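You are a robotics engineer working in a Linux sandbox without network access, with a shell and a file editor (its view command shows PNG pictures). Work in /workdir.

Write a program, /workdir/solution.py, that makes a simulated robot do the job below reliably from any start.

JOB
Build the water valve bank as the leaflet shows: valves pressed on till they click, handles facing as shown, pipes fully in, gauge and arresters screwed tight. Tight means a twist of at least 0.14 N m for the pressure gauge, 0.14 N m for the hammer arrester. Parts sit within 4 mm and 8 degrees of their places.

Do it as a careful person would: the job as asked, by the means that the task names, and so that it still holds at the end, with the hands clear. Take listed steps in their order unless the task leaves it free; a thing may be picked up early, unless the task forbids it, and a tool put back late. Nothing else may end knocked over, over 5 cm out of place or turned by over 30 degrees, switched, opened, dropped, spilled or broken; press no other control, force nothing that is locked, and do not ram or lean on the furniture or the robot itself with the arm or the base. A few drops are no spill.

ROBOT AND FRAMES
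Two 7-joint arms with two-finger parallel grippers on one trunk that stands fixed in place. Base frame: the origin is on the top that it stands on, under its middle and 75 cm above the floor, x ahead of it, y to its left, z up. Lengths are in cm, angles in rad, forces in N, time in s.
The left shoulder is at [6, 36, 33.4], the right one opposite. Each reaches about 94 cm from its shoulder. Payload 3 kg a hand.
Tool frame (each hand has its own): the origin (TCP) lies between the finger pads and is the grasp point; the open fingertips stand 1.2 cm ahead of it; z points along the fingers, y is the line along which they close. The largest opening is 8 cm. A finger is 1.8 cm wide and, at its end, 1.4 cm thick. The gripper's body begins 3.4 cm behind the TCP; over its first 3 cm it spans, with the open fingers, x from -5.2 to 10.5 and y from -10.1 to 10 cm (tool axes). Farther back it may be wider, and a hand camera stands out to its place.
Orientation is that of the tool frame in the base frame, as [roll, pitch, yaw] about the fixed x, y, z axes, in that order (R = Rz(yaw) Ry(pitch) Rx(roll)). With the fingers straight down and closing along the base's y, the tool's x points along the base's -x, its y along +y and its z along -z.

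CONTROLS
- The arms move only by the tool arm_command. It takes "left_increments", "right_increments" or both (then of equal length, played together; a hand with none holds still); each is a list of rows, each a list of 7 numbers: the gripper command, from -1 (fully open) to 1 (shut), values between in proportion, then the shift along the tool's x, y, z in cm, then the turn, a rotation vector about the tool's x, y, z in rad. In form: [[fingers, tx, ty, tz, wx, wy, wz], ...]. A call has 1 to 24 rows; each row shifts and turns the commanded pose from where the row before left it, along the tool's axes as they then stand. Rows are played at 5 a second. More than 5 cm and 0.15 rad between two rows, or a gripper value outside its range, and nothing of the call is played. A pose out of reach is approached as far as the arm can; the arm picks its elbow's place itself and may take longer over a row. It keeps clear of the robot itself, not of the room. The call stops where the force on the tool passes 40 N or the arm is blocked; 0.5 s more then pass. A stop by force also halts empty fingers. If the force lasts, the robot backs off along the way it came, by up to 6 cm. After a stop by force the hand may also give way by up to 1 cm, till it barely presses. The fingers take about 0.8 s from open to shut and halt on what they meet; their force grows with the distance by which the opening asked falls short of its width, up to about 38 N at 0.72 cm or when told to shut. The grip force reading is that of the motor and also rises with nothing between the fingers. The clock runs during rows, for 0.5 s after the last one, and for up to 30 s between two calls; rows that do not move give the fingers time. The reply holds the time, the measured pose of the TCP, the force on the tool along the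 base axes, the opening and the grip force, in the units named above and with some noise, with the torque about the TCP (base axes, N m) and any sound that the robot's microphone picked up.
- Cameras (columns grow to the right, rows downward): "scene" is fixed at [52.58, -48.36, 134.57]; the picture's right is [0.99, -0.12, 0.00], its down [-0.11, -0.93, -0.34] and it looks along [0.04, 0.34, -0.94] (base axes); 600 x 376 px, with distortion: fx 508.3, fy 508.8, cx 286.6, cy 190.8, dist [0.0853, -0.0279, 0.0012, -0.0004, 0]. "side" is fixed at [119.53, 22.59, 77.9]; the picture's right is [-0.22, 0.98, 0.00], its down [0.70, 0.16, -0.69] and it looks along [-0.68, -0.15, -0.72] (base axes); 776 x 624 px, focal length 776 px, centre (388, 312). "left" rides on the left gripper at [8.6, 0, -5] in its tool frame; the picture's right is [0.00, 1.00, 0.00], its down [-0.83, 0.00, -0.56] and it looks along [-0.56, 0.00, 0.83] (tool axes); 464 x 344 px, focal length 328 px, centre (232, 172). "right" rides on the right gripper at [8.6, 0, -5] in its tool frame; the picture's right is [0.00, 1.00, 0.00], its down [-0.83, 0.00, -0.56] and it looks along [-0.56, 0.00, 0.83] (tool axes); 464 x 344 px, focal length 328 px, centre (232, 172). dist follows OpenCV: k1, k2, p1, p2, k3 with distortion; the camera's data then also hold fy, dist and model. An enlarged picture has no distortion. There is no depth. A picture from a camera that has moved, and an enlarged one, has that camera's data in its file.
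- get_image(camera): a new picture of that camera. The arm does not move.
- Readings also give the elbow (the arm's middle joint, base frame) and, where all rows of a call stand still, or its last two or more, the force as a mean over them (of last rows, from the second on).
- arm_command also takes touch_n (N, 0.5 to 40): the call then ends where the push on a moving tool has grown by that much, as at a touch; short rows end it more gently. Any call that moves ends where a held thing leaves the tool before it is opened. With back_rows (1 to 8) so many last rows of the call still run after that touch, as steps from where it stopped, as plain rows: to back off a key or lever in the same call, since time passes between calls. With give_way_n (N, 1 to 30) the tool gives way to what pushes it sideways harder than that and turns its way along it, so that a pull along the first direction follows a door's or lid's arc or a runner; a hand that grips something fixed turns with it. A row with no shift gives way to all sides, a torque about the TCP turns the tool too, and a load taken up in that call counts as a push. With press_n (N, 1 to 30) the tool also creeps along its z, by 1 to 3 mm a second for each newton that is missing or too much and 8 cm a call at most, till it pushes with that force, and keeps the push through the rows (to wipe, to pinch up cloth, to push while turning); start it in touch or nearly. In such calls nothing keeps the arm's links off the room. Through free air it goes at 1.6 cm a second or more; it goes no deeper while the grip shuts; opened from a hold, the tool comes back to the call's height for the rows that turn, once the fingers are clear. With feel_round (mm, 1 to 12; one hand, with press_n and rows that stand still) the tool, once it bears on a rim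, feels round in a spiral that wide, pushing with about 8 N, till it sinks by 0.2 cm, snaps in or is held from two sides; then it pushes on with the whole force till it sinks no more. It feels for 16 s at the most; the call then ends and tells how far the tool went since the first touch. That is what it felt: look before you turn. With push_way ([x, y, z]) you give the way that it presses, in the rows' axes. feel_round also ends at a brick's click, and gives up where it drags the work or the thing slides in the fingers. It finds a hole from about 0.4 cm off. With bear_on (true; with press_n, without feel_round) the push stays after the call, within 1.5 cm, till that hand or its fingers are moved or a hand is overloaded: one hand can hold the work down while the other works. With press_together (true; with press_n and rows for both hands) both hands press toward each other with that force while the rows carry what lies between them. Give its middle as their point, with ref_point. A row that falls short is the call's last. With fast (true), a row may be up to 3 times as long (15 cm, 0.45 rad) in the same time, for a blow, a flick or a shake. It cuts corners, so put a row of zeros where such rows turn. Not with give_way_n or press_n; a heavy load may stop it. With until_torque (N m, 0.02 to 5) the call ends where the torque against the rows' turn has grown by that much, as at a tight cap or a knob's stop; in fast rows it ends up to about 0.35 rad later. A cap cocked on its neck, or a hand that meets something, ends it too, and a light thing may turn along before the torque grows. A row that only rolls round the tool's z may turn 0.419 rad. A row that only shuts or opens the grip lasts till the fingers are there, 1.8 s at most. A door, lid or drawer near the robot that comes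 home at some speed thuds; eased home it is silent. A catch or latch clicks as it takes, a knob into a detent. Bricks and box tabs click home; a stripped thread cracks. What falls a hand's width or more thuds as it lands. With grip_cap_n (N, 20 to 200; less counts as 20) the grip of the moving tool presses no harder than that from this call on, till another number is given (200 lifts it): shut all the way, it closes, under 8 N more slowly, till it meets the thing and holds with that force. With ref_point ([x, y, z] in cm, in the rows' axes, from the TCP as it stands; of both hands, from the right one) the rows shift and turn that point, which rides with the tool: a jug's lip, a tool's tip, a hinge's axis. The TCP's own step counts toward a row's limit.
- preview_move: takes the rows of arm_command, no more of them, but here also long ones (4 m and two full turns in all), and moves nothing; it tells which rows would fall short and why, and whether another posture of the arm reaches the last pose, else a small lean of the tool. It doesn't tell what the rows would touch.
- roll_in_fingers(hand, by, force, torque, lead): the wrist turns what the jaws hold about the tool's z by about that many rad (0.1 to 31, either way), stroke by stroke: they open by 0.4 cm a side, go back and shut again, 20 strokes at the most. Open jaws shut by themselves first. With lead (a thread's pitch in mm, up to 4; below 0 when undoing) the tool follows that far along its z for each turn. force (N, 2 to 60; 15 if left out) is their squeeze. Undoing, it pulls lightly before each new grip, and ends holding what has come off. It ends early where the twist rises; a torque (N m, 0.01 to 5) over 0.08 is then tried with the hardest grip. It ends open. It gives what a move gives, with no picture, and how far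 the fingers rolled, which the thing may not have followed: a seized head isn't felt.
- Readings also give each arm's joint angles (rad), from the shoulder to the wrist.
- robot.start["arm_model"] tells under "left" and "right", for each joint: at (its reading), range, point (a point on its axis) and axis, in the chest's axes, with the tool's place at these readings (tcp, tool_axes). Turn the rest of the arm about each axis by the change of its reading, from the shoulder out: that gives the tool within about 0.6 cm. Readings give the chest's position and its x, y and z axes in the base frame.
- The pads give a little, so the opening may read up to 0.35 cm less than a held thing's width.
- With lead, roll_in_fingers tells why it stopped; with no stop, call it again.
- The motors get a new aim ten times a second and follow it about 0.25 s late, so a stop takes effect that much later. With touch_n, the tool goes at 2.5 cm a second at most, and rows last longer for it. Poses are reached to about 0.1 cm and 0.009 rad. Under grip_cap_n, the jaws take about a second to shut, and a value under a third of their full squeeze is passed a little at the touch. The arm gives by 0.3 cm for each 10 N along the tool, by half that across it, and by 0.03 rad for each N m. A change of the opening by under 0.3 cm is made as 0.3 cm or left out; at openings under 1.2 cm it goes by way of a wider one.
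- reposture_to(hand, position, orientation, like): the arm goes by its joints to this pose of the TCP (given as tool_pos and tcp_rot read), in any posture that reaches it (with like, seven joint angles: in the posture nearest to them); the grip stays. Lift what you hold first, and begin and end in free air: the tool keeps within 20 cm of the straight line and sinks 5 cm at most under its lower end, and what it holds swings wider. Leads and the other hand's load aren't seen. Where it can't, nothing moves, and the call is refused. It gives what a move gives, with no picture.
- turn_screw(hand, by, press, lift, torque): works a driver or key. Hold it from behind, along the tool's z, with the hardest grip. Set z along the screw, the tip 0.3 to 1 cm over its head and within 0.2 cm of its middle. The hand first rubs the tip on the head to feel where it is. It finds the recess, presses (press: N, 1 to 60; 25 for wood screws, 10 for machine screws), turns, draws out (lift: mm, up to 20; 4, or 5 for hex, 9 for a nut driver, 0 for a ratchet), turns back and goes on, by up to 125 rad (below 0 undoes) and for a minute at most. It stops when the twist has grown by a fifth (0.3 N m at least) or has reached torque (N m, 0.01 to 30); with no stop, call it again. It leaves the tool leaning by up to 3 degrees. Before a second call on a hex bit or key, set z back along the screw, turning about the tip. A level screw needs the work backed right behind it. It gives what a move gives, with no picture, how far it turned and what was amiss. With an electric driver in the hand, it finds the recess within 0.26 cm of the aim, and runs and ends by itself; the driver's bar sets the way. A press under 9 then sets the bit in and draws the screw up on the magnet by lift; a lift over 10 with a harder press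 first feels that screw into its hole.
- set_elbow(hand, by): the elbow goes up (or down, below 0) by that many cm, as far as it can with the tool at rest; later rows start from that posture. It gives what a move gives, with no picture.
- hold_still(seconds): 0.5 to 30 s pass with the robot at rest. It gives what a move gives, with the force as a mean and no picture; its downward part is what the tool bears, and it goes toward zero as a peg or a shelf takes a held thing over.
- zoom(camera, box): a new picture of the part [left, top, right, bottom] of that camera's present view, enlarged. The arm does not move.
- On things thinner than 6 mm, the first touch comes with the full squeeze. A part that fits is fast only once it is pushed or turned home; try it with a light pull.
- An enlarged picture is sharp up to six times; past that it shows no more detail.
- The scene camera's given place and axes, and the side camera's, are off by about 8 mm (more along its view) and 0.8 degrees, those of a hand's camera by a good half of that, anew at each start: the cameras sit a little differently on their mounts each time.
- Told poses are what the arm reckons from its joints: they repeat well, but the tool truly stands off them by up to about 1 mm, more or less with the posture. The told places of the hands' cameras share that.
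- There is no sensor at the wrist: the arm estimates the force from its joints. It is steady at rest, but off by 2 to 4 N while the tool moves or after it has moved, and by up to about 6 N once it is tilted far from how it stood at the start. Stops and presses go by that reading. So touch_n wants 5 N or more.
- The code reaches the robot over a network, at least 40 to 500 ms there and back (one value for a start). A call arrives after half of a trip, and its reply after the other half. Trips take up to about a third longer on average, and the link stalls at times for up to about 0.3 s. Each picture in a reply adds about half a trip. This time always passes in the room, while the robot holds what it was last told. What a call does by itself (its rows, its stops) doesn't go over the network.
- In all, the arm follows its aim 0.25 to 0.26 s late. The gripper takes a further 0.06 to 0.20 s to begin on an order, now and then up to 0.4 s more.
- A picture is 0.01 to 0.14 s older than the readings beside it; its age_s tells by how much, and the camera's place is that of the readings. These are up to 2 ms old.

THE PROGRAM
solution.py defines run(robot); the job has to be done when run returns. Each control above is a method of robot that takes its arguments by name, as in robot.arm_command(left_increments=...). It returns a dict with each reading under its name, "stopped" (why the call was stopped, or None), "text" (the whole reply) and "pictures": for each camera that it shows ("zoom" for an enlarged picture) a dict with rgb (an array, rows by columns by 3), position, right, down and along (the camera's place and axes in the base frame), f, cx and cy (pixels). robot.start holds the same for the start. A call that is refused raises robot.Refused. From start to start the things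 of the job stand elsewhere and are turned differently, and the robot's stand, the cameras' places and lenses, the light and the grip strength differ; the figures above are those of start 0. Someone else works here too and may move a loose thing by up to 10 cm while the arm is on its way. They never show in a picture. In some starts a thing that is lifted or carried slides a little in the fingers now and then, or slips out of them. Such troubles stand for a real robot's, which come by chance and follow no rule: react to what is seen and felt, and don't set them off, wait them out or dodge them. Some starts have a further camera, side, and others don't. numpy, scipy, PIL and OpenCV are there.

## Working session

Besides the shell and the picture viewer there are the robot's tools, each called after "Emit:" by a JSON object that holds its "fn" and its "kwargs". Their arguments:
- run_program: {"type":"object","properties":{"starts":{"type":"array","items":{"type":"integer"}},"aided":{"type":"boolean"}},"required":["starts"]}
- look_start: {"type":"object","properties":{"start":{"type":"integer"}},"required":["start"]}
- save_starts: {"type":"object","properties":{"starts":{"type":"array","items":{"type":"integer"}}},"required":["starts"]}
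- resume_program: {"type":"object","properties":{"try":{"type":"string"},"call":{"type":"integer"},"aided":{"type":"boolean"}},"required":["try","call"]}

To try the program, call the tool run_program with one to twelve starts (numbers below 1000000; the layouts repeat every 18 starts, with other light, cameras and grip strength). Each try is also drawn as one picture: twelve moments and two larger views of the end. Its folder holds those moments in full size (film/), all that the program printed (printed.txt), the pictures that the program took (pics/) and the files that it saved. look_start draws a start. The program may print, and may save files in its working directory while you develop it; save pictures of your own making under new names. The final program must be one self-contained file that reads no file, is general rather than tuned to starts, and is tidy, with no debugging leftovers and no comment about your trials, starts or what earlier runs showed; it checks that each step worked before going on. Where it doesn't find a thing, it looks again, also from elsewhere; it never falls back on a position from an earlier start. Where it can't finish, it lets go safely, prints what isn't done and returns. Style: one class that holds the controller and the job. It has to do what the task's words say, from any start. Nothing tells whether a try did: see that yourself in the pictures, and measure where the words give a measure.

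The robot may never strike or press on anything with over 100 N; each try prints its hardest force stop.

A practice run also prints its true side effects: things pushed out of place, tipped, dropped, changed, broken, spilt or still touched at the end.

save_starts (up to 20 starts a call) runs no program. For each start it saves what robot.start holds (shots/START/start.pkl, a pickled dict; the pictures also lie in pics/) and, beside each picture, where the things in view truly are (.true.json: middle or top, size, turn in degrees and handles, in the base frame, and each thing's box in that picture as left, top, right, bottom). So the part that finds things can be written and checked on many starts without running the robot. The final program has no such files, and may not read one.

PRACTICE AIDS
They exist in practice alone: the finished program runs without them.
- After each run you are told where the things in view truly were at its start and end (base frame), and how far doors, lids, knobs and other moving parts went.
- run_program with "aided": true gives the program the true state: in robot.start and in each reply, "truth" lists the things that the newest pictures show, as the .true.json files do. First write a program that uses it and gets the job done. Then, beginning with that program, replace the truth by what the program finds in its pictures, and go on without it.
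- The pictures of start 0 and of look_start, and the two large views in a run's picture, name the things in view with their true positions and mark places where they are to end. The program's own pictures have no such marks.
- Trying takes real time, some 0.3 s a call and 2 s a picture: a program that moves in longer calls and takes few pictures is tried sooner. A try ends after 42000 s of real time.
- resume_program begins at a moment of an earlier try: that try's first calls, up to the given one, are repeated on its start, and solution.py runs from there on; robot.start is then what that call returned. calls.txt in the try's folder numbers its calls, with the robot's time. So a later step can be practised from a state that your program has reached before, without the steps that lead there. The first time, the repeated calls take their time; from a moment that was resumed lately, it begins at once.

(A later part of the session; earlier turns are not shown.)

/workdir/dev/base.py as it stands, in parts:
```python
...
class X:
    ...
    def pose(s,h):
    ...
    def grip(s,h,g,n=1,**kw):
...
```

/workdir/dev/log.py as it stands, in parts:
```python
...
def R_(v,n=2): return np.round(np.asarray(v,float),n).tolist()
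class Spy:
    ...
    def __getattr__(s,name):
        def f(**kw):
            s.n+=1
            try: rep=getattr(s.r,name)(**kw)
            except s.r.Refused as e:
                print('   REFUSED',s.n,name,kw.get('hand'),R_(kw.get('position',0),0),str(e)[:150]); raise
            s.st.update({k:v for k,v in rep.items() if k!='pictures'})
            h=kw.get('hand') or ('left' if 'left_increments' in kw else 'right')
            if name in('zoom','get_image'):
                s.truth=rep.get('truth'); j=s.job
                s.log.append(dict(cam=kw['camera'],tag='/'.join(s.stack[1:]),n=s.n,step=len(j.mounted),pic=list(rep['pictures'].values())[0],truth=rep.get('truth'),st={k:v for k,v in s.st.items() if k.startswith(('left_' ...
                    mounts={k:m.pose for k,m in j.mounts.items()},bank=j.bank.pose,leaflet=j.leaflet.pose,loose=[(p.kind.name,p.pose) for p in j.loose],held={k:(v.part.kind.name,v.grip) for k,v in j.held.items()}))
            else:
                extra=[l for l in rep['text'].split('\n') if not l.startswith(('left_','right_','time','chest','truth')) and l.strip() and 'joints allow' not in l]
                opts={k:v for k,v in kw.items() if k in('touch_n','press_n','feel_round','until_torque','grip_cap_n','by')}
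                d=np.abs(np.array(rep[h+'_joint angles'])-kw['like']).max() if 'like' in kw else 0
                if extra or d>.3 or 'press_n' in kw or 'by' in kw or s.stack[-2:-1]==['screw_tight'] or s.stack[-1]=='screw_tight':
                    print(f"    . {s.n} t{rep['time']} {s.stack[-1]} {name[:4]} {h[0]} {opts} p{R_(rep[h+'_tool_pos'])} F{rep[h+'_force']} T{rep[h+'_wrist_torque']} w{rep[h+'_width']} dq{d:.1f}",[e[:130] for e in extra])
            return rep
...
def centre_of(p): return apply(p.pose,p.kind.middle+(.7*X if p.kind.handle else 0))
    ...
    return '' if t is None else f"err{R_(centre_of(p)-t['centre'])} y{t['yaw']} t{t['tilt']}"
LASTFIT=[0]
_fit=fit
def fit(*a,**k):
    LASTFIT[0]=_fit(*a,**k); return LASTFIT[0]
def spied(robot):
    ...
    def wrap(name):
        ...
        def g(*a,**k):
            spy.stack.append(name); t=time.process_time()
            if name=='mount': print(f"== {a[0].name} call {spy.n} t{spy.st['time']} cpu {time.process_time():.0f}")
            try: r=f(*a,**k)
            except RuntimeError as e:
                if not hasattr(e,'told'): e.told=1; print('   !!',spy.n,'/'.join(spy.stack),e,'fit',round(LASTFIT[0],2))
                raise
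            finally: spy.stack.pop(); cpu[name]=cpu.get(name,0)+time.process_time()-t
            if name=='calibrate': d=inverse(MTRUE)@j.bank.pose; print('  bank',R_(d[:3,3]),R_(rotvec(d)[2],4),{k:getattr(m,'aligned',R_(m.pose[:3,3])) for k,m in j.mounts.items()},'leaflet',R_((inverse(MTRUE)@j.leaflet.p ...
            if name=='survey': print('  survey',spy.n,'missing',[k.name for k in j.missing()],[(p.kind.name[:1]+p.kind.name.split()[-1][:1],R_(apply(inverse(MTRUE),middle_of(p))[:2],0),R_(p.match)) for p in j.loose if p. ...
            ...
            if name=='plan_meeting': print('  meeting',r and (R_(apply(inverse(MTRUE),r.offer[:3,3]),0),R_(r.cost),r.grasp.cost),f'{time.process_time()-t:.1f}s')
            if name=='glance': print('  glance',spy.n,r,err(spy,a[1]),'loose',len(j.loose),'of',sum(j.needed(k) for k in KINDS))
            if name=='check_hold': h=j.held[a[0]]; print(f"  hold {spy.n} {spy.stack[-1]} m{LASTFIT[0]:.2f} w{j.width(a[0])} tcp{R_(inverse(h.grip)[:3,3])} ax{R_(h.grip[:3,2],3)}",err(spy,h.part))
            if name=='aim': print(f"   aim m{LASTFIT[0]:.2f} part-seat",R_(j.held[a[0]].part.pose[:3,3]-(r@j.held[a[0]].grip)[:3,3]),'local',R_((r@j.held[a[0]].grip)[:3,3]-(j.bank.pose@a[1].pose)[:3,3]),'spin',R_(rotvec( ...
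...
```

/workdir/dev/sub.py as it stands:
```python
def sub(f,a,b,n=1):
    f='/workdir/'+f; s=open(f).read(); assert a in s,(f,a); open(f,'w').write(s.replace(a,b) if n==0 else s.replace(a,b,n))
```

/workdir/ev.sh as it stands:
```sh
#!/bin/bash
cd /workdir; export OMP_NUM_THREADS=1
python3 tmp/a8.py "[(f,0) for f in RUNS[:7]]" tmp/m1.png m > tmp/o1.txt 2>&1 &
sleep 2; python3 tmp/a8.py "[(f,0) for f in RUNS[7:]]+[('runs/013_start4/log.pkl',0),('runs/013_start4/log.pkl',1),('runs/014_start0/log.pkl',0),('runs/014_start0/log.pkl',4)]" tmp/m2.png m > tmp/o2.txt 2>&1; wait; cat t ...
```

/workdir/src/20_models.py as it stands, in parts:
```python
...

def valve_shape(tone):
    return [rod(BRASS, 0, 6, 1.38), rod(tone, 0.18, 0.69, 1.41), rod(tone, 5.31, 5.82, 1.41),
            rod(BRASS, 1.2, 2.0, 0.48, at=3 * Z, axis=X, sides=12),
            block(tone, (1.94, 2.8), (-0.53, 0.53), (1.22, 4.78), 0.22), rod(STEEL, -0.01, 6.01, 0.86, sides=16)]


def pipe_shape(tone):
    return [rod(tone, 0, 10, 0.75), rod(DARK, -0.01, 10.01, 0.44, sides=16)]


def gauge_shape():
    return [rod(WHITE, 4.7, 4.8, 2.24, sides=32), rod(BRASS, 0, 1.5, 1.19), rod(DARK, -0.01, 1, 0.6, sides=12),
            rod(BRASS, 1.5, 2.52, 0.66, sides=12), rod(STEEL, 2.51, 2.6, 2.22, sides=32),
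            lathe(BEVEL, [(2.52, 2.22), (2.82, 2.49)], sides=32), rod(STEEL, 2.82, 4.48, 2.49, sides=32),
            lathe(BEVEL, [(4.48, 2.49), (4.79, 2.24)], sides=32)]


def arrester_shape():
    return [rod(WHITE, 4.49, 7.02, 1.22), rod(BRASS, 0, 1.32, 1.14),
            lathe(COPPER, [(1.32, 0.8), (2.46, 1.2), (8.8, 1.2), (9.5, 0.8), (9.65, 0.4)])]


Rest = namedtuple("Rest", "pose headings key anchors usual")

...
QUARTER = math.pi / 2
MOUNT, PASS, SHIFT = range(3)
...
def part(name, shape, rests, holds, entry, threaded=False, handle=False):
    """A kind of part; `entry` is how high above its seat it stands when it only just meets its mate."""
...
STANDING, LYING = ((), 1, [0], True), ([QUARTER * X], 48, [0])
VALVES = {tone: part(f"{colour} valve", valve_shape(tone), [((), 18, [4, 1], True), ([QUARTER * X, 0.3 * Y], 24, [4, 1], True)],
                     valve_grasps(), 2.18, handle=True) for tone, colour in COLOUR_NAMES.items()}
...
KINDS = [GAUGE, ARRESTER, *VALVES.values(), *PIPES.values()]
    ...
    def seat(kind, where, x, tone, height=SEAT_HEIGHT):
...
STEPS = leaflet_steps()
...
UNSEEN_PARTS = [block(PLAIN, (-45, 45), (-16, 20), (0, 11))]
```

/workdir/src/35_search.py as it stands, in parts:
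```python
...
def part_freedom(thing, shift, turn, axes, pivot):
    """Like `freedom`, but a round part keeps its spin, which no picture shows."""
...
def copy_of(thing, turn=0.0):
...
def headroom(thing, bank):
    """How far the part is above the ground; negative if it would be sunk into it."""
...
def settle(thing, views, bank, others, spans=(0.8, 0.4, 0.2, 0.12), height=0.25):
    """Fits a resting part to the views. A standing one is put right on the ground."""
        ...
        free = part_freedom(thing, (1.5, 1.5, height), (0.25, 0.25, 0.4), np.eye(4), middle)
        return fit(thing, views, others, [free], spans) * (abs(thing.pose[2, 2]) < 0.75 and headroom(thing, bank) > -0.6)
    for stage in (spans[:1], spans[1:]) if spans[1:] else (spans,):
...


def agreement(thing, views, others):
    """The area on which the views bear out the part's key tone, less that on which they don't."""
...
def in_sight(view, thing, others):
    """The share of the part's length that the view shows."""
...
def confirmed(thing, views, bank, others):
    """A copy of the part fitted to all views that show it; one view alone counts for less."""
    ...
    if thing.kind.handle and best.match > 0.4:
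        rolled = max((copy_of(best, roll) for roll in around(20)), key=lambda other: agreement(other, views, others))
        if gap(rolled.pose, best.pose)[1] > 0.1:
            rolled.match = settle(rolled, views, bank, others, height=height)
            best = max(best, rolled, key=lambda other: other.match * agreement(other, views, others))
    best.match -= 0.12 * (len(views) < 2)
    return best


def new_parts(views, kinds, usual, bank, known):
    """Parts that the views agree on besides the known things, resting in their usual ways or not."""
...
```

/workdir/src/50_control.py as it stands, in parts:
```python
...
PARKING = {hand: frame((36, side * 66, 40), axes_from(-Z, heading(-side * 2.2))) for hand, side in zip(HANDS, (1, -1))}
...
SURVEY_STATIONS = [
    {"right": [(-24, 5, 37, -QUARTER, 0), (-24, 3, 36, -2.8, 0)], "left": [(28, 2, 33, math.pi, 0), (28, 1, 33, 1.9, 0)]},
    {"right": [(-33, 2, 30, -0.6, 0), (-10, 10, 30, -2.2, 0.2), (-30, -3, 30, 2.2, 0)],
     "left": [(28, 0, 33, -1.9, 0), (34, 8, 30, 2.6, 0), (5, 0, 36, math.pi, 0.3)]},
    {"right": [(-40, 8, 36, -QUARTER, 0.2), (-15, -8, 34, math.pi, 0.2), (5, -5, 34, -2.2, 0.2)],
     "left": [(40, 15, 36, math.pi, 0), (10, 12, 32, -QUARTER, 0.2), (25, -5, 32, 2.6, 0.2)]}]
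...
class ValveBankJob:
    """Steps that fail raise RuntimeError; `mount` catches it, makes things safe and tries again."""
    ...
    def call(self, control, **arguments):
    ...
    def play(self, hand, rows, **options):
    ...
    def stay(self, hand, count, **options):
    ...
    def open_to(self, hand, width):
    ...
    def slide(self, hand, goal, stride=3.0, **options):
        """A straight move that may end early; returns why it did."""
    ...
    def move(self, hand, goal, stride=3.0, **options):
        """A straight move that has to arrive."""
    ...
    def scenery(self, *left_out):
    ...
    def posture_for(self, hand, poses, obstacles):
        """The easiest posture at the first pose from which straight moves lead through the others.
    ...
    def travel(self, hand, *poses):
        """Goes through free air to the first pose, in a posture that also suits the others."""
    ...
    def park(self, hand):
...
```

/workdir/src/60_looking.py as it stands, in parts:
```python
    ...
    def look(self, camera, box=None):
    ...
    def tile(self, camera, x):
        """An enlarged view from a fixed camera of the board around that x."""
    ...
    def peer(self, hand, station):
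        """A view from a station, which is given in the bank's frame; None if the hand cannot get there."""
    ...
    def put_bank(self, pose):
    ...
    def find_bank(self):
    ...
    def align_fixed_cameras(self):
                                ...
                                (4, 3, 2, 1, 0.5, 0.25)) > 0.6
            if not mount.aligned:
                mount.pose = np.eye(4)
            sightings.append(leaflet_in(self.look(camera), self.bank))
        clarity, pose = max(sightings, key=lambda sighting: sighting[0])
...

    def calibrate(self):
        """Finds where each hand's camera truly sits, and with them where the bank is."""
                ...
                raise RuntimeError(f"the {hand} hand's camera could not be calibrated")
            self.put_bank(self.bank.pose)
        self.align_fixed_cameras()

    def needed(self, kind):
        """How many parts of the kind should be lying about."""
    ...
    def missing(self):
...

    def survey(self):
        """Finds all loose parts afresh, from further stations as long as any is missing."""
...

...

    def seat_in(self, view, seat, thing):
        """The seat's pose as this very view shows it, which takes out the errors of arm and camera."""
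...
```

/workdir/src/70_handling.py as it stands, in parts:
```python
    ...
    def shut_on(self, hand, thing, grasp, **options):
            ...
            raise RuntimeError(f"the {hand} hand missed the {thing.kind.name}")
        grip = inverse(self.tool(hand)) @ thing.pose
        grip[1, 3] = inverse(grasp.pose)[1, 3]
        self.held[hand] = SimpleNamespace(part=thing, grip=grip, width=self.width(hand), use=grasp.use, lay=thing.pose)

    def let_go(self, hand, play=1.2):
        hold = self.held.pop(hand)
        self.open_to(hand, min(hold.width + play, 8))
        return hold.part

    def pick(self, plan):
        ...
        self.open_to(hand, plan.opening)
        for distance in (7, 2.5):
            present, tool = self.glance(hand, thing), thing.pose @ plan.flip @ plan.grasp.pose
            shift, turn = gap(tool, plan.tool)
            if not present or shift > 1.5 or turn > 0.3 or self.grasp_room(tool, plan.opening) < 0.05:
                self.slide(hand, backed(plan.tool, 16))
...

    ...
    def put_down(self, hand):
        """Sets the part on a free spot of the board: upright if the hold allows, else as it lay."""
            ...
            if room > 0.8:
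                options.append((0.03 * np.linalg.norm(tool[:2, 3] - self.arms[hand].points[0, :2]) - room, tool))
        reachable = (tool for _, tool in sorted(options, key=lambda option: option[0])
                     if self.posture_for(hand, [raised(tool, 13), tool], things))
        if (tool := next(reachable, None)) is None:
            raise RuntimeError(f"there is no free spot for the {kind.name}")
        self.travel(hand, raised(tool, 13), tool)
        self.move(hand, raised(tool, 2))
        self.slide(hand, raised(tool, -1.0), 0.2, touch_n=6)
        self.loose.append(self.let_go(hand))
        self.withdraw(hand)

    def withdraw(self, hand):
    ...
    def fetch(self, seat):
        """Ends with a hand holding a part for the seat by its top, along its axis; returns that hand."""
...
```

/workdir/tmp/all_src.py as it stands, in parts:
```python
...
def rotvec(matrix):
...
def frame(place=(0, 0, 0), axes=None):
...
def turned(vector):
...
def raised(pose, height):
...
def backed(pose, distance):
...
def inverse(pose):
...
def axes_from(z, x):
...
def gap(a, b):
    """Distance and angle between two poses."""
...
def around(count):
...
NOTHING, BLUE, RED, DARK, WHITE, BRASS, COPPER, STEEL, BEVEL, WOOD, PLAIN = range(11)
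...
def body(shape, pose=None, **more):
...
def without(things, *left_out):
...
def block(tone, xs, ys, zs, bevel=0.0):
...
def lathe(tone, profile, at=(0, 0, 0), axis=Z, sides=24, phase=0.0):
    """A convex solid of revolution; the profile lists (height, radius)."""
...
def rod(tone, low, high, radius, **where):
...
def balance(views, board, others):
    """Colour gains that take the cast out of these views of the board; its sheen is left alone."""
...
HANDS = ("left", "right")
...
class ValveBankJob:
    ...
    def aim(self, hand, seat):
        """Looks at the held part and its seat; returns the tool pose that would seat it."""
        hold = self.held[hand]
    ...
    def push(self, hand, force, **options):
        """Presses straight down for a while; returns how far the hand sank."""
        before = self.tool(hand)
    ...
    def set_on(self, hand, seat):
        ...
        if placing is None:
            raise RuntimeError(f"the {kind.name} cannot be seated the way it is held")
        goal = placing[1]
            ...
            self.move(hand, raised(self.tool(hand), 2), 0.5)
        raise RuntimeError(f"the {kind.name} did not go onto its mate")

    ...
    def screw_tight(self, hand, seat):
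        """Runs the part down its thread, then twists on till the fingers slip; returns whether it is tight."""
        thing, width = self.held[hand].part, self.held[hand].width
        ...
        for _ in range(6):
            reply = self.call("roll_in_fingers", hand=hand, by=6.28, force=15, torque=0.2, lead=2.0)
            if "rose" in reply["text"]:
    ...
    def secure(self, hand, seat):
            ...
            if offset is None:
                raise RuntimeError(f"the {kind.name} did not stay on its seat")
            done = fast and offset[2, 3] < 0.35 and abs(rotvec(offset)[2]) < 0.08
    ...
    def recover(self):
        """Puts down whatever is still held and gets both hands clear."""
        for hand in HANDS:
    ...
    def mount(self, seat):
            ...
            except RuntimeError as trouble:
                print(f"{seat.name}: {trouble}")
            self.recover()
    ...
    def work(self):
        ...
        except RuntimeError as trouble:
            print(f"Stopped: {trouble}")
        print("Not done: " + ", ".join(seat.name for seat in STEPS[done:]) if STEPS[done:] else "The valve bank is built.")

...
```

View /workdir/tmp/m.png

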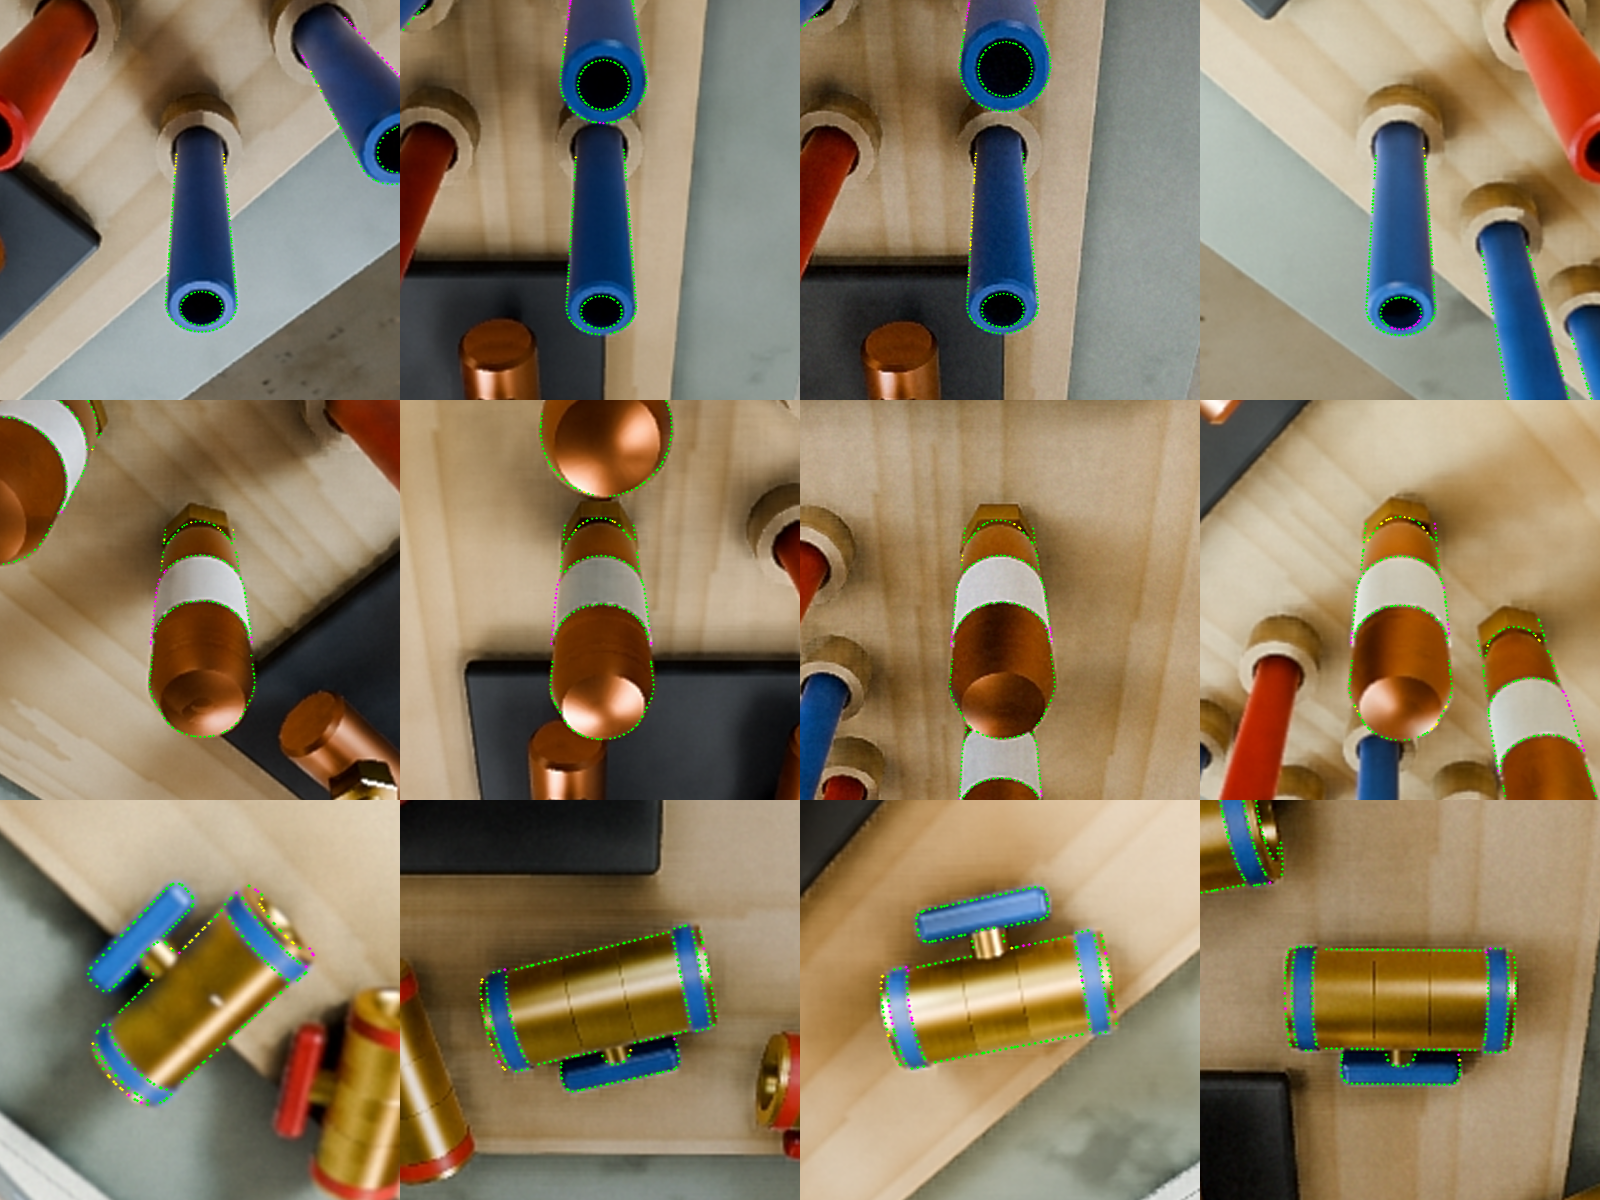

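```bash
cd /workdir && export OMP_NUM_THREADS=1 && python3 - <<'E'
exec(open('dev/sub.py').read())
f='src/20_models.py'; s=open(f).read()
a=s.index('def valve_shape'); b=s.index('Rest = namedtuple')
s=s[:a]+'''def valve_shape(tone):
    return [block(tone, (1.96, 2.77), (-0.49, 0.49), (1.23, 4.77), 0.22), rod(tone, 0.18, 0.7, 1.4),
            rod(tone, 5.3, 5.82, 1.4), rod(BRASS, 0, 6, 1.34), rod(STEEL, -0.01, 6.01, 0.9, sides=16),
            rod(BRASS, 1.2, 2.0, 0.43, at=3 * Z, axis=X, sides=12)]


def pipe_shape(tone):
    return [lathe(tone, [(0.01, 0.6), (0.15, 0.74), (9.85, 0.74), (9.99, 0.6)]), rod(DARK, 0, 10, 0.45, sides=16)]


def gauge_shape():
    return [rod(WHITE, 4.7, 4.88, 2.34, sides=32), rod(BRASS, 0, 1.4, 1.2), rod(DARK, -0.01, 1, 0.6, sides=12),
            rod(BRASS, 1.4, 2.53, 0.69, sides=12), rod(STEEL, 2.52, 2.6, 2.24, sides=32),
            lathe(BEVEL, [(2.53, 2.24), (2.85, 2.5)], sides=32), rod(STEEL, 2.85, 4.5, 2.5, sides=32),
            lathe(BEVEL, [(4.5, 2.5), (4.87, 2.34)], sides=32)]


def arrester_shape():
    return [rod(WHITE, 4.6, 7.1, 1.24), rod(BRASS, 0, 1.2, 1.17),
            lathe(COPPER, [(1.2, 0.92), (2.3, 1.18), (8.88, 1.18), (9.6, 0.9), (9.7, 0.4)])]


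'''+s[b:]
s=s.replace("[((), 18, [4, 1], True), ([QUARTER * X, 0.3 * Y], 24, [4, 1], True)]","[((), 18, [0, 2], True), ([QUARTER * X, 0.3 * Y], 24, [0, 1], True)]")
open(f,'w').write(s)

f='src/35_search.py'
sub(f,"return fit(thing, views, others, [free], spans) * (abs(thing.pose[2, 2]) < 0.75 and headroom(thing, bank) > -0.6)","return fit(thing, views, others, [free], spans) * (abs(thing.pose[2, 2]) < 0.75)")
sub(f,'''        rolled = max((copy_of(best, roll) for roll in around(20)), key=lambda other: agreement(other, views, others))
        if gap(rolled.pose, best.pose)[1] > 0.1:
            rolled.match = settle(rolled, views, bank, others, height=height)
            best = max(best, rolled, key=lambda other: other.match * agreement(other, views, others))
    best.match -= 0.12 * (len(views) < 2)
''','''        def merit(other):
            return agreement(other, views, others) + 4 * min(headroom(other, bank) + 0.3, 0)

        rolled = max((copy_of(best, roll) for roll in around(20)), key=merit)
        if gap(rolled.pose, best.pose)[1] > 0.1:
            rolled.match = settle(rolled, views, bank, others, height=height)
            best = max(best, rolled, key=lambda other: merit(other) + 5 * other.match)
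    best.match -= 0.12 * (len(views) < 2) + 0.4 * max(-0.4 - headroom(best, bank), 0)
''')

f='src/60_looking.py'; s=open(f).read()
s=s.replace('''            if not mount.aligned:
                mount.pose = np.eye(4)
''','''            if mount.aligned:
                mount.gain = getattr(mount, "gain", 1) * balance([self.look(camera)], self.board, [self.bank])
            else:
                mount.pose = np.eye(4)
''')
s=s.replace('''            self.put_bank(self.bank.pose)
        self.align''','''            self.put_bank(self.bank.pose)
            self.mounts[hand].gain = balance(own, self.board, [self.bank])
        self.align''')
a=s.index('    def survey(self)'); b=s.index('    def seat_in(')
s=s[:a]+'''    def search(self, views):
        """Checks the known loose parts against the views, and seeks the missing ones in them."""
        for thing in list(self.loose):
            others = self.scenery(thing)
            if any(in_sight(view, thing, others) > 0.8 for view in views):
                trial = confirmed(thing, views, self.bank, others)
                self.loose = without(self.loose, thing) + [trial] * int(trial.match > 0.55)
        for usual in (True, True, False):
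            for thing in new_parts(views, self.missing(), usual, self.bank, self.scenery()):
                if any(thing.kind is kind for kind in self.missing()):
                    self.loose.append(thing)

    def survey(self):
        """Looks the board over, from further stations as long as any part is missing."""
        self.unseen.shape = UNSEEN_PARTS
        for hand in HANDS:
            self.park(hand)
        for stations in SURVEY_STATIONS:
            views = [self.tile(camera, x) for camera in self.fixed_cameras if self.mounts[camera].aligned
                     for x in (-30, -8, 29)]
            for hand, own in stations.items():
                views = [view for station in own if (view := self.peer(hand, station))] + views
                self.park(hand)
            self.search(views)
            if not self.missing():
                break
        self.unseen.shape = []

    def glance(self, view, target):
        """Brings what a hand's view shows up to date; returns whether the target is still there."""
        for thing in list(self.loose):
            others, trial = self.scenery(thing), copy_of(thing)
            if thing is target or in_sight(view, thing, others) > 0.8:
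                if settle(trial, [view], self.bank, others) < (0.5 if thing is target else 0.35):
                    self.loose = without(self.loose, thing)
                elif thing is target or gap(trial.pose, thing.pose)[0] > 0.7:
                    thing.pose = trial.pose
        kinds = [kind for kind in KINDS if self.needed(kind)]
        self.loose += [thing for thing in new_parts([view], kinds, True, self.bank, self.scenery()) if thing.match > 0.68]
        return any(thing is target for thing in self.loose)

    def holds(self, hand):
        return abs(self.width(hand) - self.held[hand].width) < 0.55

    def check_hold(self, hand):
        """Measures how the part sits in the fingers: as it was taken, unless the view shows that it slid."""
        hold, view, tool = self.held[hand], self.look(hand), self.tool(hand)

        def trial(drop, slack, spans):
            thing = body(hold.part.shape, raised(tool @ hold.taken, -drop), kind=hold.part.kind)
            turn = slack * (0.005 + 0.015 * Y + 0.03 * thing.kind.handle * np.abs(hold.taken[:3, 2]))
            free = part_freedom(thing, (0.08 * slack, 0.06, 0.06 * slack), turn, tool, inverse(hold.taken)[:3, 3])
            thing.match = fit(thing, [view], self.scenery(), [free], spans)
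            return thing

        best = steady = trial(0, 1, (0.3, 0.15, 0.1))
        for drop in (0, 0.8, 1.6, 2.6):
            if best.match < 0.88:
                slid = trial(drop, 8, (0.8, 0.4, 0.2, 0.12, 0.1))
                best = slid if slid.match > max(best.match, steady.match + 0.1) else best
        if not self.holds(hand) or best.match < 0.4:
            raise RuntimeError(f"the {hold.part.kind.name} is not in the {hand} hand as it should be")
        hold.part.pose, hold.grip = best.pose, inverse(tool) @ best.pose
        if best is not steady:
            hold.taken = hold.grip
        return view

'''+s[b:]
open(f,'w').write(s)

f='src/50_control.py'
sub(f,"(-30, -3, 30, 2.2, 0)]","(-30, -3, 32, -2.2, 0)]"); sub(f,"(-40, 8, 36, -QUARTER, 0.2)","(-38, 6, 34, -1.0, 0)"); sub(f,"(-24, 3, 36, -2.8, 0)","(-27, 1, 36, -2.4, 0)")

f='src/70_handling.py'
sub(f,'''        grip = inverse(self.tool(hand)) @ thing.pose
        grip[1, 3] = inverse(grasp.pose)[1, 3]
        self.held[hand] = SimpleNamespace(part=thing, grip=grip, width=self.width(hand), use=grasp.use, lay=thing.pose)
''','''        grip, planned = inverse(self.tool(hand)) @ thing.pose, inverse(grasp.pose)
        grip[1, 2:] = planned[1, 2:]  # the pads centre and square the part
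        grip[:3, :3] = axes_from(grip[:3, 2], grip[:3, 0])
        self.held[hand] = SimpleNamespace(part=thing, grip=grip, taken=grip, width=self.width(hand), lay=thing.pose)
''')
sub(f,'''        for distance in (7, 2.5):
            present, tool = self.glance(hand, thing), thing.pose @ plan.flip @ plan.grasp.pose
''','''        for distance in (7, 2.5):
            present = self.glance(self.look(hand), thing)
            tool = thing.pose @ plan.flip @ plan.grasp.pose
''')
sub(f,'''                options.append((0.03 * np.linalg.norm(tool[:2, 3] - self.arms[hand].points[0, :2]) - room, tool))
        reachable = (tool for _, tool in sorted(options, key=lambda option: option[0])
                     if self.posture_for(hand, [raised(tool, 13), tool], things))
        if (tool := next(reachable, None)) is None:
            raise RuntimeError(f"there is no free spot for the {kind.name}")
''','''                options.append((0.03 * np.linalg.norm(tool[:2, 3] - self.arms[hand].points[0, :2]) - room, tool, place))
        for _, tool, place in sorted(options, key=lambda option: option[0]):
            if self.posture_for(hand, [raised(tool, 13), tool], things):
                break
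        else:
            raise RuntimeError(f"there is no free spot for the {kind.name}")
''')
sub(f,'''        self.loose.append(self.let_go(hand))
''','''        self.let_go(hand)
        self.loose.append(body(kind.shape, place, kind=kind))
''')
sub(f,'''        hold = self.held.pop(hand)
        self.open_to(hand, min(hold.width + play, 8))
        return hold.part
''','''        self.open_to(hand, min(self.held.pop(hand).width + play, 8))
''')
E
cat > src/80_joining.py <<'E'

    # ------------------------------------------------------------ joining

    def aim(self, hand, seat):
        """Looks at the held part and its seat; returns the tool pose that would seat it."""
        hold = self.held[hand]
        place = self.seat_in(self.check_hold(hand), seat, hold.part)
        if not seat.kind.handle:
            place[:3, :3] = axes_from(Z, hold.part.pose[:3, 0])
        return place @ inverse(hold.grip)

    def push(self, hand, force, **options):
        """Presses straight down for a while; returns how far the hand sank."""
        before = self.tool(hand)
        self.stay(hand, 8, press_n=force, push_way=(-before[2, :3]).tolist(), **options)
        return before[2, 3] - self.tool(hand)[2, 3]

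    def set_on(self, hand, seat):
        """Brings the part down till it has entered its mate."""
        kind, place = seat.kind, self.bank.pose @ seat.pose
        placing = self.placing(hand, self.held[hand].grip, kind, place)
        if placing is None:
            raise RuntimeError(f"the {kind.name} cannot be seated the way it is held")
        goal = placing[1]
        top = max([11.0] + [thing.pose[2, 3] + thing.kind.length for thing in self.mounted])
        self.travel(hand, raised(goal, top + 3 - place[2, 3]), raised(goal, 5), goal)
        self.move(hand, raised(self.aim(hand, seat), kind.entry + 3))
        for attempt in range(4):
            for height in (1.2, 0.4):
                goal = self.aim(hand, seat)
                self.move(hand, raised(goal, kind.entry + height), 1.0)
            self.slide(hand, goal, 0.25, touch_n=6)
            feeling = {"feel_round": 2 + attempt} if attempt or kind.threaded else {}
            self.push(hand, 8 if kind.threaded else 26, **feeling)
            if self.tool(hand)[2, 3] - self.aim(hand, seat)[2, 3] < kind.entry - 0.35:
                return
            self.move(hand, raised(self.tool(hand), 2), 0.5)
        raise RuntimeError(f"the {kind.name} did not go onto its mate")

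    def press_home(self, hand, seat):
        """Presses till the part sinks no more, squares its handle and lets go."""
        firm = any(self.push(hand, 30) < 0.03 for _ in range(6))
        if seat.kind.handle:
            tool, goal = self.tool(hand), self.aim(hand, seat)
            spin = rotvec(goal[:3, :3] @ tool[:3, :3].T)[2]
            if abs(spin) > 0.035:
                axis = frame(self.held[hand].part.pose[:3, 3])
                self.slide(hand, axis @ turned(spin * Z) @ inverse(axis) @ tool)
        self.let_go(hand)
        return firm

    def screw_tight(self, hand, seat):
        """Runs the part down its thread, then twists on till the fingers slip; returns whether it is tight."""
        width, tool = self.held[hand].width, self.tool(hand)
        centre = self.seat_in(self.look(hand), seat, self.held[hand].part)[:2, 3]
        self.let_go(hand)
        self.move(hand, frame((*centre, tool[2, 3]), axes_from(-Z, tool[:3, 0])))
        for _ in range(6):
            text = self.call("roll_in_fingers", hand=hand, by=6.28, force=15, torque=0.2, lead=2.0)["text"]
            if "rose" in text or "nothing" in text:
                break
        self.fingers[hand] = 1.0
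        self.stay(hand, 1, grip_cap_n=20 if width > 4 else 200)
        before = self.stay(hand, 3)[hand + "_wrist_torque"][2]
        twist = self.play(hand, [[1.0, 0, 0, 0, 0, 0, 0.05]] * 9 + [[1.0] + [0] * 6] * 3)[hand + "_wrist_torque"][2] - before
        self.open_to(hand, width + 1.2)
        return "rose" in text and twist > 0.2

    def offset(self, view, thing):
        """How a mounted part stands relative to its seat, as the view shows it; None if it is not there."""
        trial = copy_of(thing)
        trial.pose = place = self.seat_in(view, thing.seat, thing)
        free = part_freedom(trial, (0.05, 0.05, 1.0), (0.005, 0.005, 0.3), None, (0, 0, 0))
        match = fit(trial, [view], self.scenery(thing), [free], (1.5, 0.8, 0.4, 0.2, 0.12))
        return inverse(place) @ trial.pose if match > 0.45 else None

    def secure(self, hand, seat):
        """Fastens a part that has entered its mate, lets go and checks; grips it again if it is not right."""
        kind, place, hold = seat.kind, self.bank.pose @ seat.pose, self.held[hand]
        thing = body(kind.shape, place, kind=kind, seat=seat, right=False)
        grasp = min((grasp for grasp in kind.grasps if grasp.use == MOUNT),
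                    key=lambda grasp: sum(gap(grasp.pose, inverse(hold.grip))))
        for tries_left in (3, 2, 1, 0):
            fast = self.screw_tight(hand, seat) if kind.threaded else self.press_home(hand, seat)
            self.move(hand, backed(self.tool(hand), 6), 2.0)
            offset = self.offset(self.look(hand), thing)
            if offset is None:
                raise RuntimeError(f"the {kind.name} did not stay on its seat")
            thing.right = fast and offset[2, 3] < 0.3 and abs(rotvec(offset)[2]) < 0.08
            if thing.right or not tries_left:
                break
            again = body(kind.shape, place @ offset, kind=kind)
            if not kind.handle:
                again.pose[:3, :3] = axes_from(Z, (self.tool(hand) @ inverse(grasp.pose))[:3, 0])
            self.move(hand, backed(again.pose @ grasp.pose, 3))
            self.move(hand, again.pose @ grasp.pose, 0.5, touch_n=10)
            self.shut_on(hand, again, grasp, grip_cap_n=200)
        self.mounted.append(thing)
        self.slide(hand, raised(self.tool(hand), 7))

    # ------------------------------------------------------------ the job

    def recover(self):
        """Puts down whatever is still held and gets both hands clear."""
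        for hand in HANDS:
            if hand in self.held and (not self.holds(hand) or len(self.held) > 1):
                self.let_go(hand)
        for hand in sorted(HANDS, key=lambda hand: hand in self.held):
            if gap(self.tool(hand), PARKING[hand])[0] > 2:
                self.withdraw(hand)
            if hand in self.held:
                self.put_down(hand)
            self.park(hand)

    def mount(self, seat):
        for _ in range(3):
            try:
                hand = self.fetch(seat)
                self.set_on(hand, seat)
                self.secure(hand, seat)
                return True
            except RuntimeError as trouble:
                print(f"{seat.name}: {trouble}")
            self.recover()
            self.survey()
        return False

    def work(self):
        try:
            for hand in HANDS:
                self.slide(hand, raised(self.tool(hand), 8))
                self.park(hand)
            self.find_bank()
            self.calibrate()
            self.survey()
            all(self.mount(seat) for seat in STEPS)
            self.recover()
        except RuntimeError as trouble:
            print(f"Stopped: {trouble}")
        undone = without(STEPS, *(thing.seat for thing in self.mounted if thing.right))
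        print("Not done: " + ", ".join(seat.name for seat in undone) if undone else "The valve bank is built.")


def run(robot):
    ValveBankJob(robot).work()
E
python3 - <<'E'
exec(open('/workdir/dev/sub.py').read())
f='dev/log.py'
sub(f,"LASTFIT=[0]","LASTFIT=[0]; FITS=[]")
sub(f,"LASTFIT[0]=_fit(*a,**k); return","LASTFIT[0]=_fit(*a,**k); FITS.append(LASTFIT[0]); return")
sub(f,"spy.stack.append(name); t=time.process_time()","spy.stack.append(name); t=time.process_time(); nf=len(FITS)")
sub(f,"m{LASTFIT[0]:.2f} w{j.width(a[0])}","m{R_(FITS[nf:])}{' SLID' if h.taken is h.grip else ''} w{j.width(a[0])}")
sub(f,"mounts={k:m.pose for k,m in j.mounts.items()},","mounts={k:m.pose for k,m in j.mounts.items()},mounted=[p.seat.name for p in j.mounted],taken={k:v.taken for k,v in j.held.items()},")
sub(f,"""    return '' if t is None else f"err{R_(centre_of(p)-t['centre'])} y{t['yaw']} t{t['tilt']}\"""","""    return '' if t is None else f"err{R_(centre_of(p)-t['centre'])} y{t['yaw']} t{t['tilt']}/{math.degrees(math.acos(np.clip(p.pose[2,2],-1,1))):.0f}\"""")
E
./mk.sh dev/log.py; ./ev.sh
```

```text
import ok 1.1
011_start100 6 19.2 missed ['red valve'] ['ok red pipe m0.91 d0.3 az1.0', 'ok red valve m0.89 d0.4 az-0.0', 'BAD gauge m0.68 d41.6 az1.0', 'ok blue valve m0.65 d0.4 az-0.3', 'ok blue valve m0.64 d0.3 az-0.0']
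012_start112 6 16.5 missed ['blue valve'] ['ok blue pipe m0.95 d0.3 az1.0', 'ok red pipe m0.95 d0.3 az1.0', 'ok blue valve m0.92 d0.3 az0.0', 'ok red valve m0.88 d0.4 az0.0', 'ok blue valve m0.87 d0.3 az0.0', 'ok blue valve m0.84 d0.4 az0.0', 'ok gauge m0.74 d0.2 az1.0']
012_start114 7 17.6 missed ['blue valve'] ['ok blue valve m0.94 d0.5 az0.0', 'ok blue valve m0.84 d0.5 az0.0']
012_start116 7 12.3 missed [] ['ok blue valve m0.81 d0.6 az0.3', 'ok gauge m0.73 d0.1 az1.0', 'ok red valve m0.66 d0.7 az-0.0', 'ok red pipe m0.66 d0.2 az1.0']
012_start117 7 15.9 missed [] ['ok red valve m0.97 d0.3 az-0.0', 'ok red valve m0.94 d0.4 az0.0']
012_start119 7 19.0 missed [] ['ok red valve m0.93 d0.4 az0.0', 'ok blue valve m0.89 d0.4 az0.0', 'ok gauge m0.74 d0.2 az1.0', 'BAD gauge m0.69 d40.5 az1.0', 'ok arrester m0.67 d0.2 az1.0']
012_start120 7 18.1 missed [] ['ok blue pipe m0.92 d0.3 az1.0', 'ok red valve m0.84 d0.4 az0.0', 'ok blue pipe m0.84 d0.3 az1.0', 'ok red pipe m0.83 d0.4 az1.0', 'ok red pipe m0.79 d0.3 az1.0', 'ok blue valve m0.77 d0.3 az0.0', 'ok gauge m0.74 d0.3 az1.0', 'ok blue valve m0.73 d0.1 az-0.0']
('arrester', np.True_) 14 match [0.67 0.77 0.9  0.95 0.95] d [0.17 0.25 0.27]
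('gauge', np.False_) 2 match [0.68 0.68 0.69 0.69 0.69] d [41.05 41.52 41.64]
('gauge', np.True_) 7 match [0.73 0.74 0.74 0.83 0.87] d [0.17 0.28 0.34]
('pipe', np.True_) 49 match [0.66 0.79 0.87 0.97 1.  ] d [0.2  0.32 0.42]
('valve', np.True_) 46 match [0.64 0.78 0.89 0.95 0.98] d [0.24 0.42 0.72]
012_start122 7 13.8 missed [] ['ok red valve m0.89 d0.3 az-0.0', 'ok blue valve m0.88 d0.5 az0.0', 'ok gauge m0.67 d0.1 az1.0']
012_start125 7 14.2 missed [] ['ok red valve m0.94 d0.4 az-0.0', 'ok red pipe m0.84 d0.3 az1.0', 'ok blue valve m0.82 d0.3 az-0.2', 'ok blue valve m0.80 d0.5 az-0.0', 'ok blue valve m0.80 d0.6 az-0.1', 'ok gauge m0.67 d0.3 az1.0']
s/013_start4 10 22.4 missed [] ['ok blue pipe m0.94 d0.3 az1.0']
s/013_start4 10 56.4 missed [] ['ok gauge m0.81 d0.2 az0.0']
s/014_start0 10 27.1 missed [] []
s/014_start0 10 65.1 missed [] ['ok gauge m0.73 d0.3 az-1.0']
('arrester', np.True_) 12 match [0.8  0.8  0.85 0.89 0.92] d [0.15 0.23 0.24]
('gauge', np.True_) 6 match [0.67 0.67 0.76 0.8  0.81] d [0.24 0.28 0.3 ]
('pipe', np.True_) 42 match [0.76 0.8  0.86 0.93 0.98] d [0.2  0.29 0.34]
('valve', np.True_) 42 match [0.76 0.8  0.88 0.94 0.95] d [0.21 0.33 0.64]
```

Emit:
{"fn": "run_program", "kwargs": {"starts": [0,100], "aided": true}}

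```text
start 0: the program ran to its end; ended at 1092 s after 385 calls; force stops 1, the hardest at 95 N; side effects: wm valve5 is still touched; picture: runs/015_start0/film.png
truly, at the start (base frame, cm): blue pipe middle [73.0, 15.4, 5.9], turned 45.0 degrees; blue pipe middle [80.0, 22.5, 5.9], turned 45.0 degrees; blue pipe middle [72.7, 22.8, 5.9], turned 45.0 degrees; blue pipe middle [76.5, 19.0, 5.9], turned 45.0 degrees; red pipe middle [69.2, 19.2, 5.9], turned 45.0 degrees; red pipe middle [76.2, 26.3, 5.9], turned 45.0 degrees; red pipe middle [81.5, 27.7, 5.9], turned 45.0 degrees; blue valve middle [33.3, -30.2, 1.8], turned -113.0 degrees; blue valve middle [41.6, 15.5, 2.0], turned 54.0 degrees; blue valve middle [26.9, -13.3, 2.0], turned 42.0 degrees; blue valve middle [28.6, -21.4, 2.0], turned 125.0 degrees; red valve middle [21.1, -18.7, 2.0], turned 29.0 degrees; red valve middle [32.1, 4.3, 2.0], turned 132.0 degrees; red valve middle [25.3, -3.1, 2.0], turned 88.0 degrees; pressure gauge middle [71.3, 37.4, 3.3], turned -130.0 degrees; hammer arrester middle [64.5, 23.5, 5.8], turned 45.0 degrees
truly, at the end (base frame, cm): blue pipe middle [73.0, 15.4, 5.9], turned 45.0 degrees; blue pipe middle [80.0, 22.5, 5.9], turned 45.0 degrees; blue pipe middle [72.7, 22.8, 5.9], turned 45.0 degrees; blue pipe middle [76.5, 18.9, 5.9], turned 45.0 degrees; red pipe middle [69.2, 19.2, 5.9], turned 45.0 degrees; red pipe middle [76.2, 26.3, 5.9], turned 45.0 degrees; red pipe middle [81.5, 27.7, 5.9], turned 45.0 degrees; blue valve middle [33.4, -30.2, 1.8], turned -115.0 degrees; blue valve middle [41.6, 15.5, 2.0], turned 54.0 degrees; blue valve middle [26.9, -13.3, 2.0], turned 42.0 degrees; blue valve middle [28.5, -21.4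, 2.0], turned 125.0 degrees; red valve middle [30.9, -11.5, 11.9], turned -160.0 degrees; red valve middle [32.1, 4.3, 2.0], turned 132.0 degrees; red valve middle [38.9, -1.2, 9.6], turned 42.0 degrees; pressure gauge middle [51.2, 12.8, 8.9], turned -173.0 degrees; hammer arrester middle [63.4, 12.2, 11.4], turned 90.0 degrees
troubles 4 ['   !! 223 work/mount/fetch/pick/check_hold the red valve is not in the left hand as it should be fit 0.03', '   !! 286 work/mount/secure the right hand did not arrive (out of reach) fit 0.74', '   !! 381 work/mount/set_on the right hand did not arrive (out of reach) fit 0.8', '   !! 385 work/mount/recover/put_down/travel the right arm did not get through (stopped (right hand): the forc']
Not done: red valve at port 1, red valve at port 2, red valve at port 3, blue valve at port 1, blue valve at port 2, blue valve at port 3, blue valve at port 4, red pipe at port 1, red pipe at port 2,
cpu {'travel': 11, 'align_fixed_cameras': 7, 'peer': 5, 'calibrate': 12, 'survey': 130, 'plan_pick': 3, 'glance': 18, 'check_hold': 11, 'pick': 21, 'fetch': 28, 'aim': 11, 'set_on': 13, 'mount': 152, 'work': 190} calls 385 t 1091.1

start 100: the program ran to its end; ended at 856 s after 311 calls; force stops 0; side effects: none; picture: runs/015_start100/film.png
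truly, at the start (base frame, cm): blue pipe middle [73.0, 15.4, 5.9], turned 45.0 degrees; blue pipe middle [80.0, 22.5, 5.9], turned 45.0 degrees; blue pipe middle [72.7, 22.8, 5.9], turned 45.0 degrees; blue pipe middle [76.5, 19.0, 5.9], turned 45.0 degrees; red pipe middle [69.1, 19.3, 5.9], turned 45.0 degrees; red pipe middle [76.2, 26.3, 5.9], turned 45.0 degrees; red pipe middle [81.4, 27.8, 5.9], turned 45.0 degrees; blue valve middle [24.0, -12.9, 2.0], turned 14.0 degrees; blue valve middle [25.3, 3.0, 2.0], turned 47.0 degrees; blue valve middle [40.0, -23.7, 1.8], turned -23.0 degrees; blue valve middle [32.2, -30.9, 1.4], turned -47.0 degrees; red valve middle [15.8, -7.9, 2.0], turned 141.0 degrees; red valve middle [36.8, -10.7, 2.1], turned 147.0 degrees; red valve middle [21.7, -2.1, 2.0], turned 83.0 degrees; pressure gauge middle [66.9, 40.8, 3.3], turned 127.0 degrees; hammer arrester middle [64.5, 23.5, 5.8], turned 45.0 degrees
truly, at the end (base frame, cm): blue pipe middle [73.0, 15.4, 5.9], turned 45.0 degrees; blue pipe middle [80.0, 22.5, 5.9], turned 45.0 degrees; blue pipe middle [72.7, 22.8, 5.9], turned 45.0 degrees; blue pipe middle [76.5, 19.0, 5.9], turned 45.0 degrees; red pipe middle [69.2, 19.3, 5.9], turned 45.0 degrees; red pipe middle [76.2, 26.3, 5.9], turned 45.0 degrees; red pipe middle [81.5, 27.7, 5.9], turned 45.0 degrees; blue valve middle [24.0, -12.9, 2.0], turned 14.0 degrees; blue valve middle [25.3, 3.1, 2.0], turned 47.0 degrees; blue valve middle [40.2, -23.8, 1.7], turned -24.0 degrees; blue valve middle [32.2, -30.9, 1.4], turned -47.0 degrees; red valve middle [38.9, -1.5, 9.5], turned -134.0 degrees; red valve middle [36.9, -10.7, 2.1], turned 147.0 degrees; red valve middle [30.6, -19.3, 3.9], turned 134.0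 degrees; pressure gauge middle [51.3, 12.5, 8.9], turned 112.0 degrees; hammer arrester middle [56.8, 18.2, 11.4], turned 91.0 degrees
troubles 3 ['   !! 216 work/mount/secure the right hand did not arrive (out of reach) fit 0.9', '   !! 303 work/mount/set_on the right hand did not arrive (out of reach) fit 0.77', '   !! 311 work/mount/recover/travel no free way for the right arm fit 0.77']
Not done: red valve at port 1, red valve at port 2, red valve at port 3, blue valve at port 1, blue valve at port 2, blue valve at port 3, blue valve at port 4, red pipe at port 1, red pipe at port 2,
cpu {'travel': 20, 'align_fixed_cameras': 7, 'peer': 6, 'calibrate': 11, 'survey': 96, 'glance': 14, 'check_hold': 7, 'pick': 17, 'fetch': 23, 'aim': 7, 'set_on': 9, 'mount': 97, 'recover': 11, 'work': 153} calls 311 t 855.5
```

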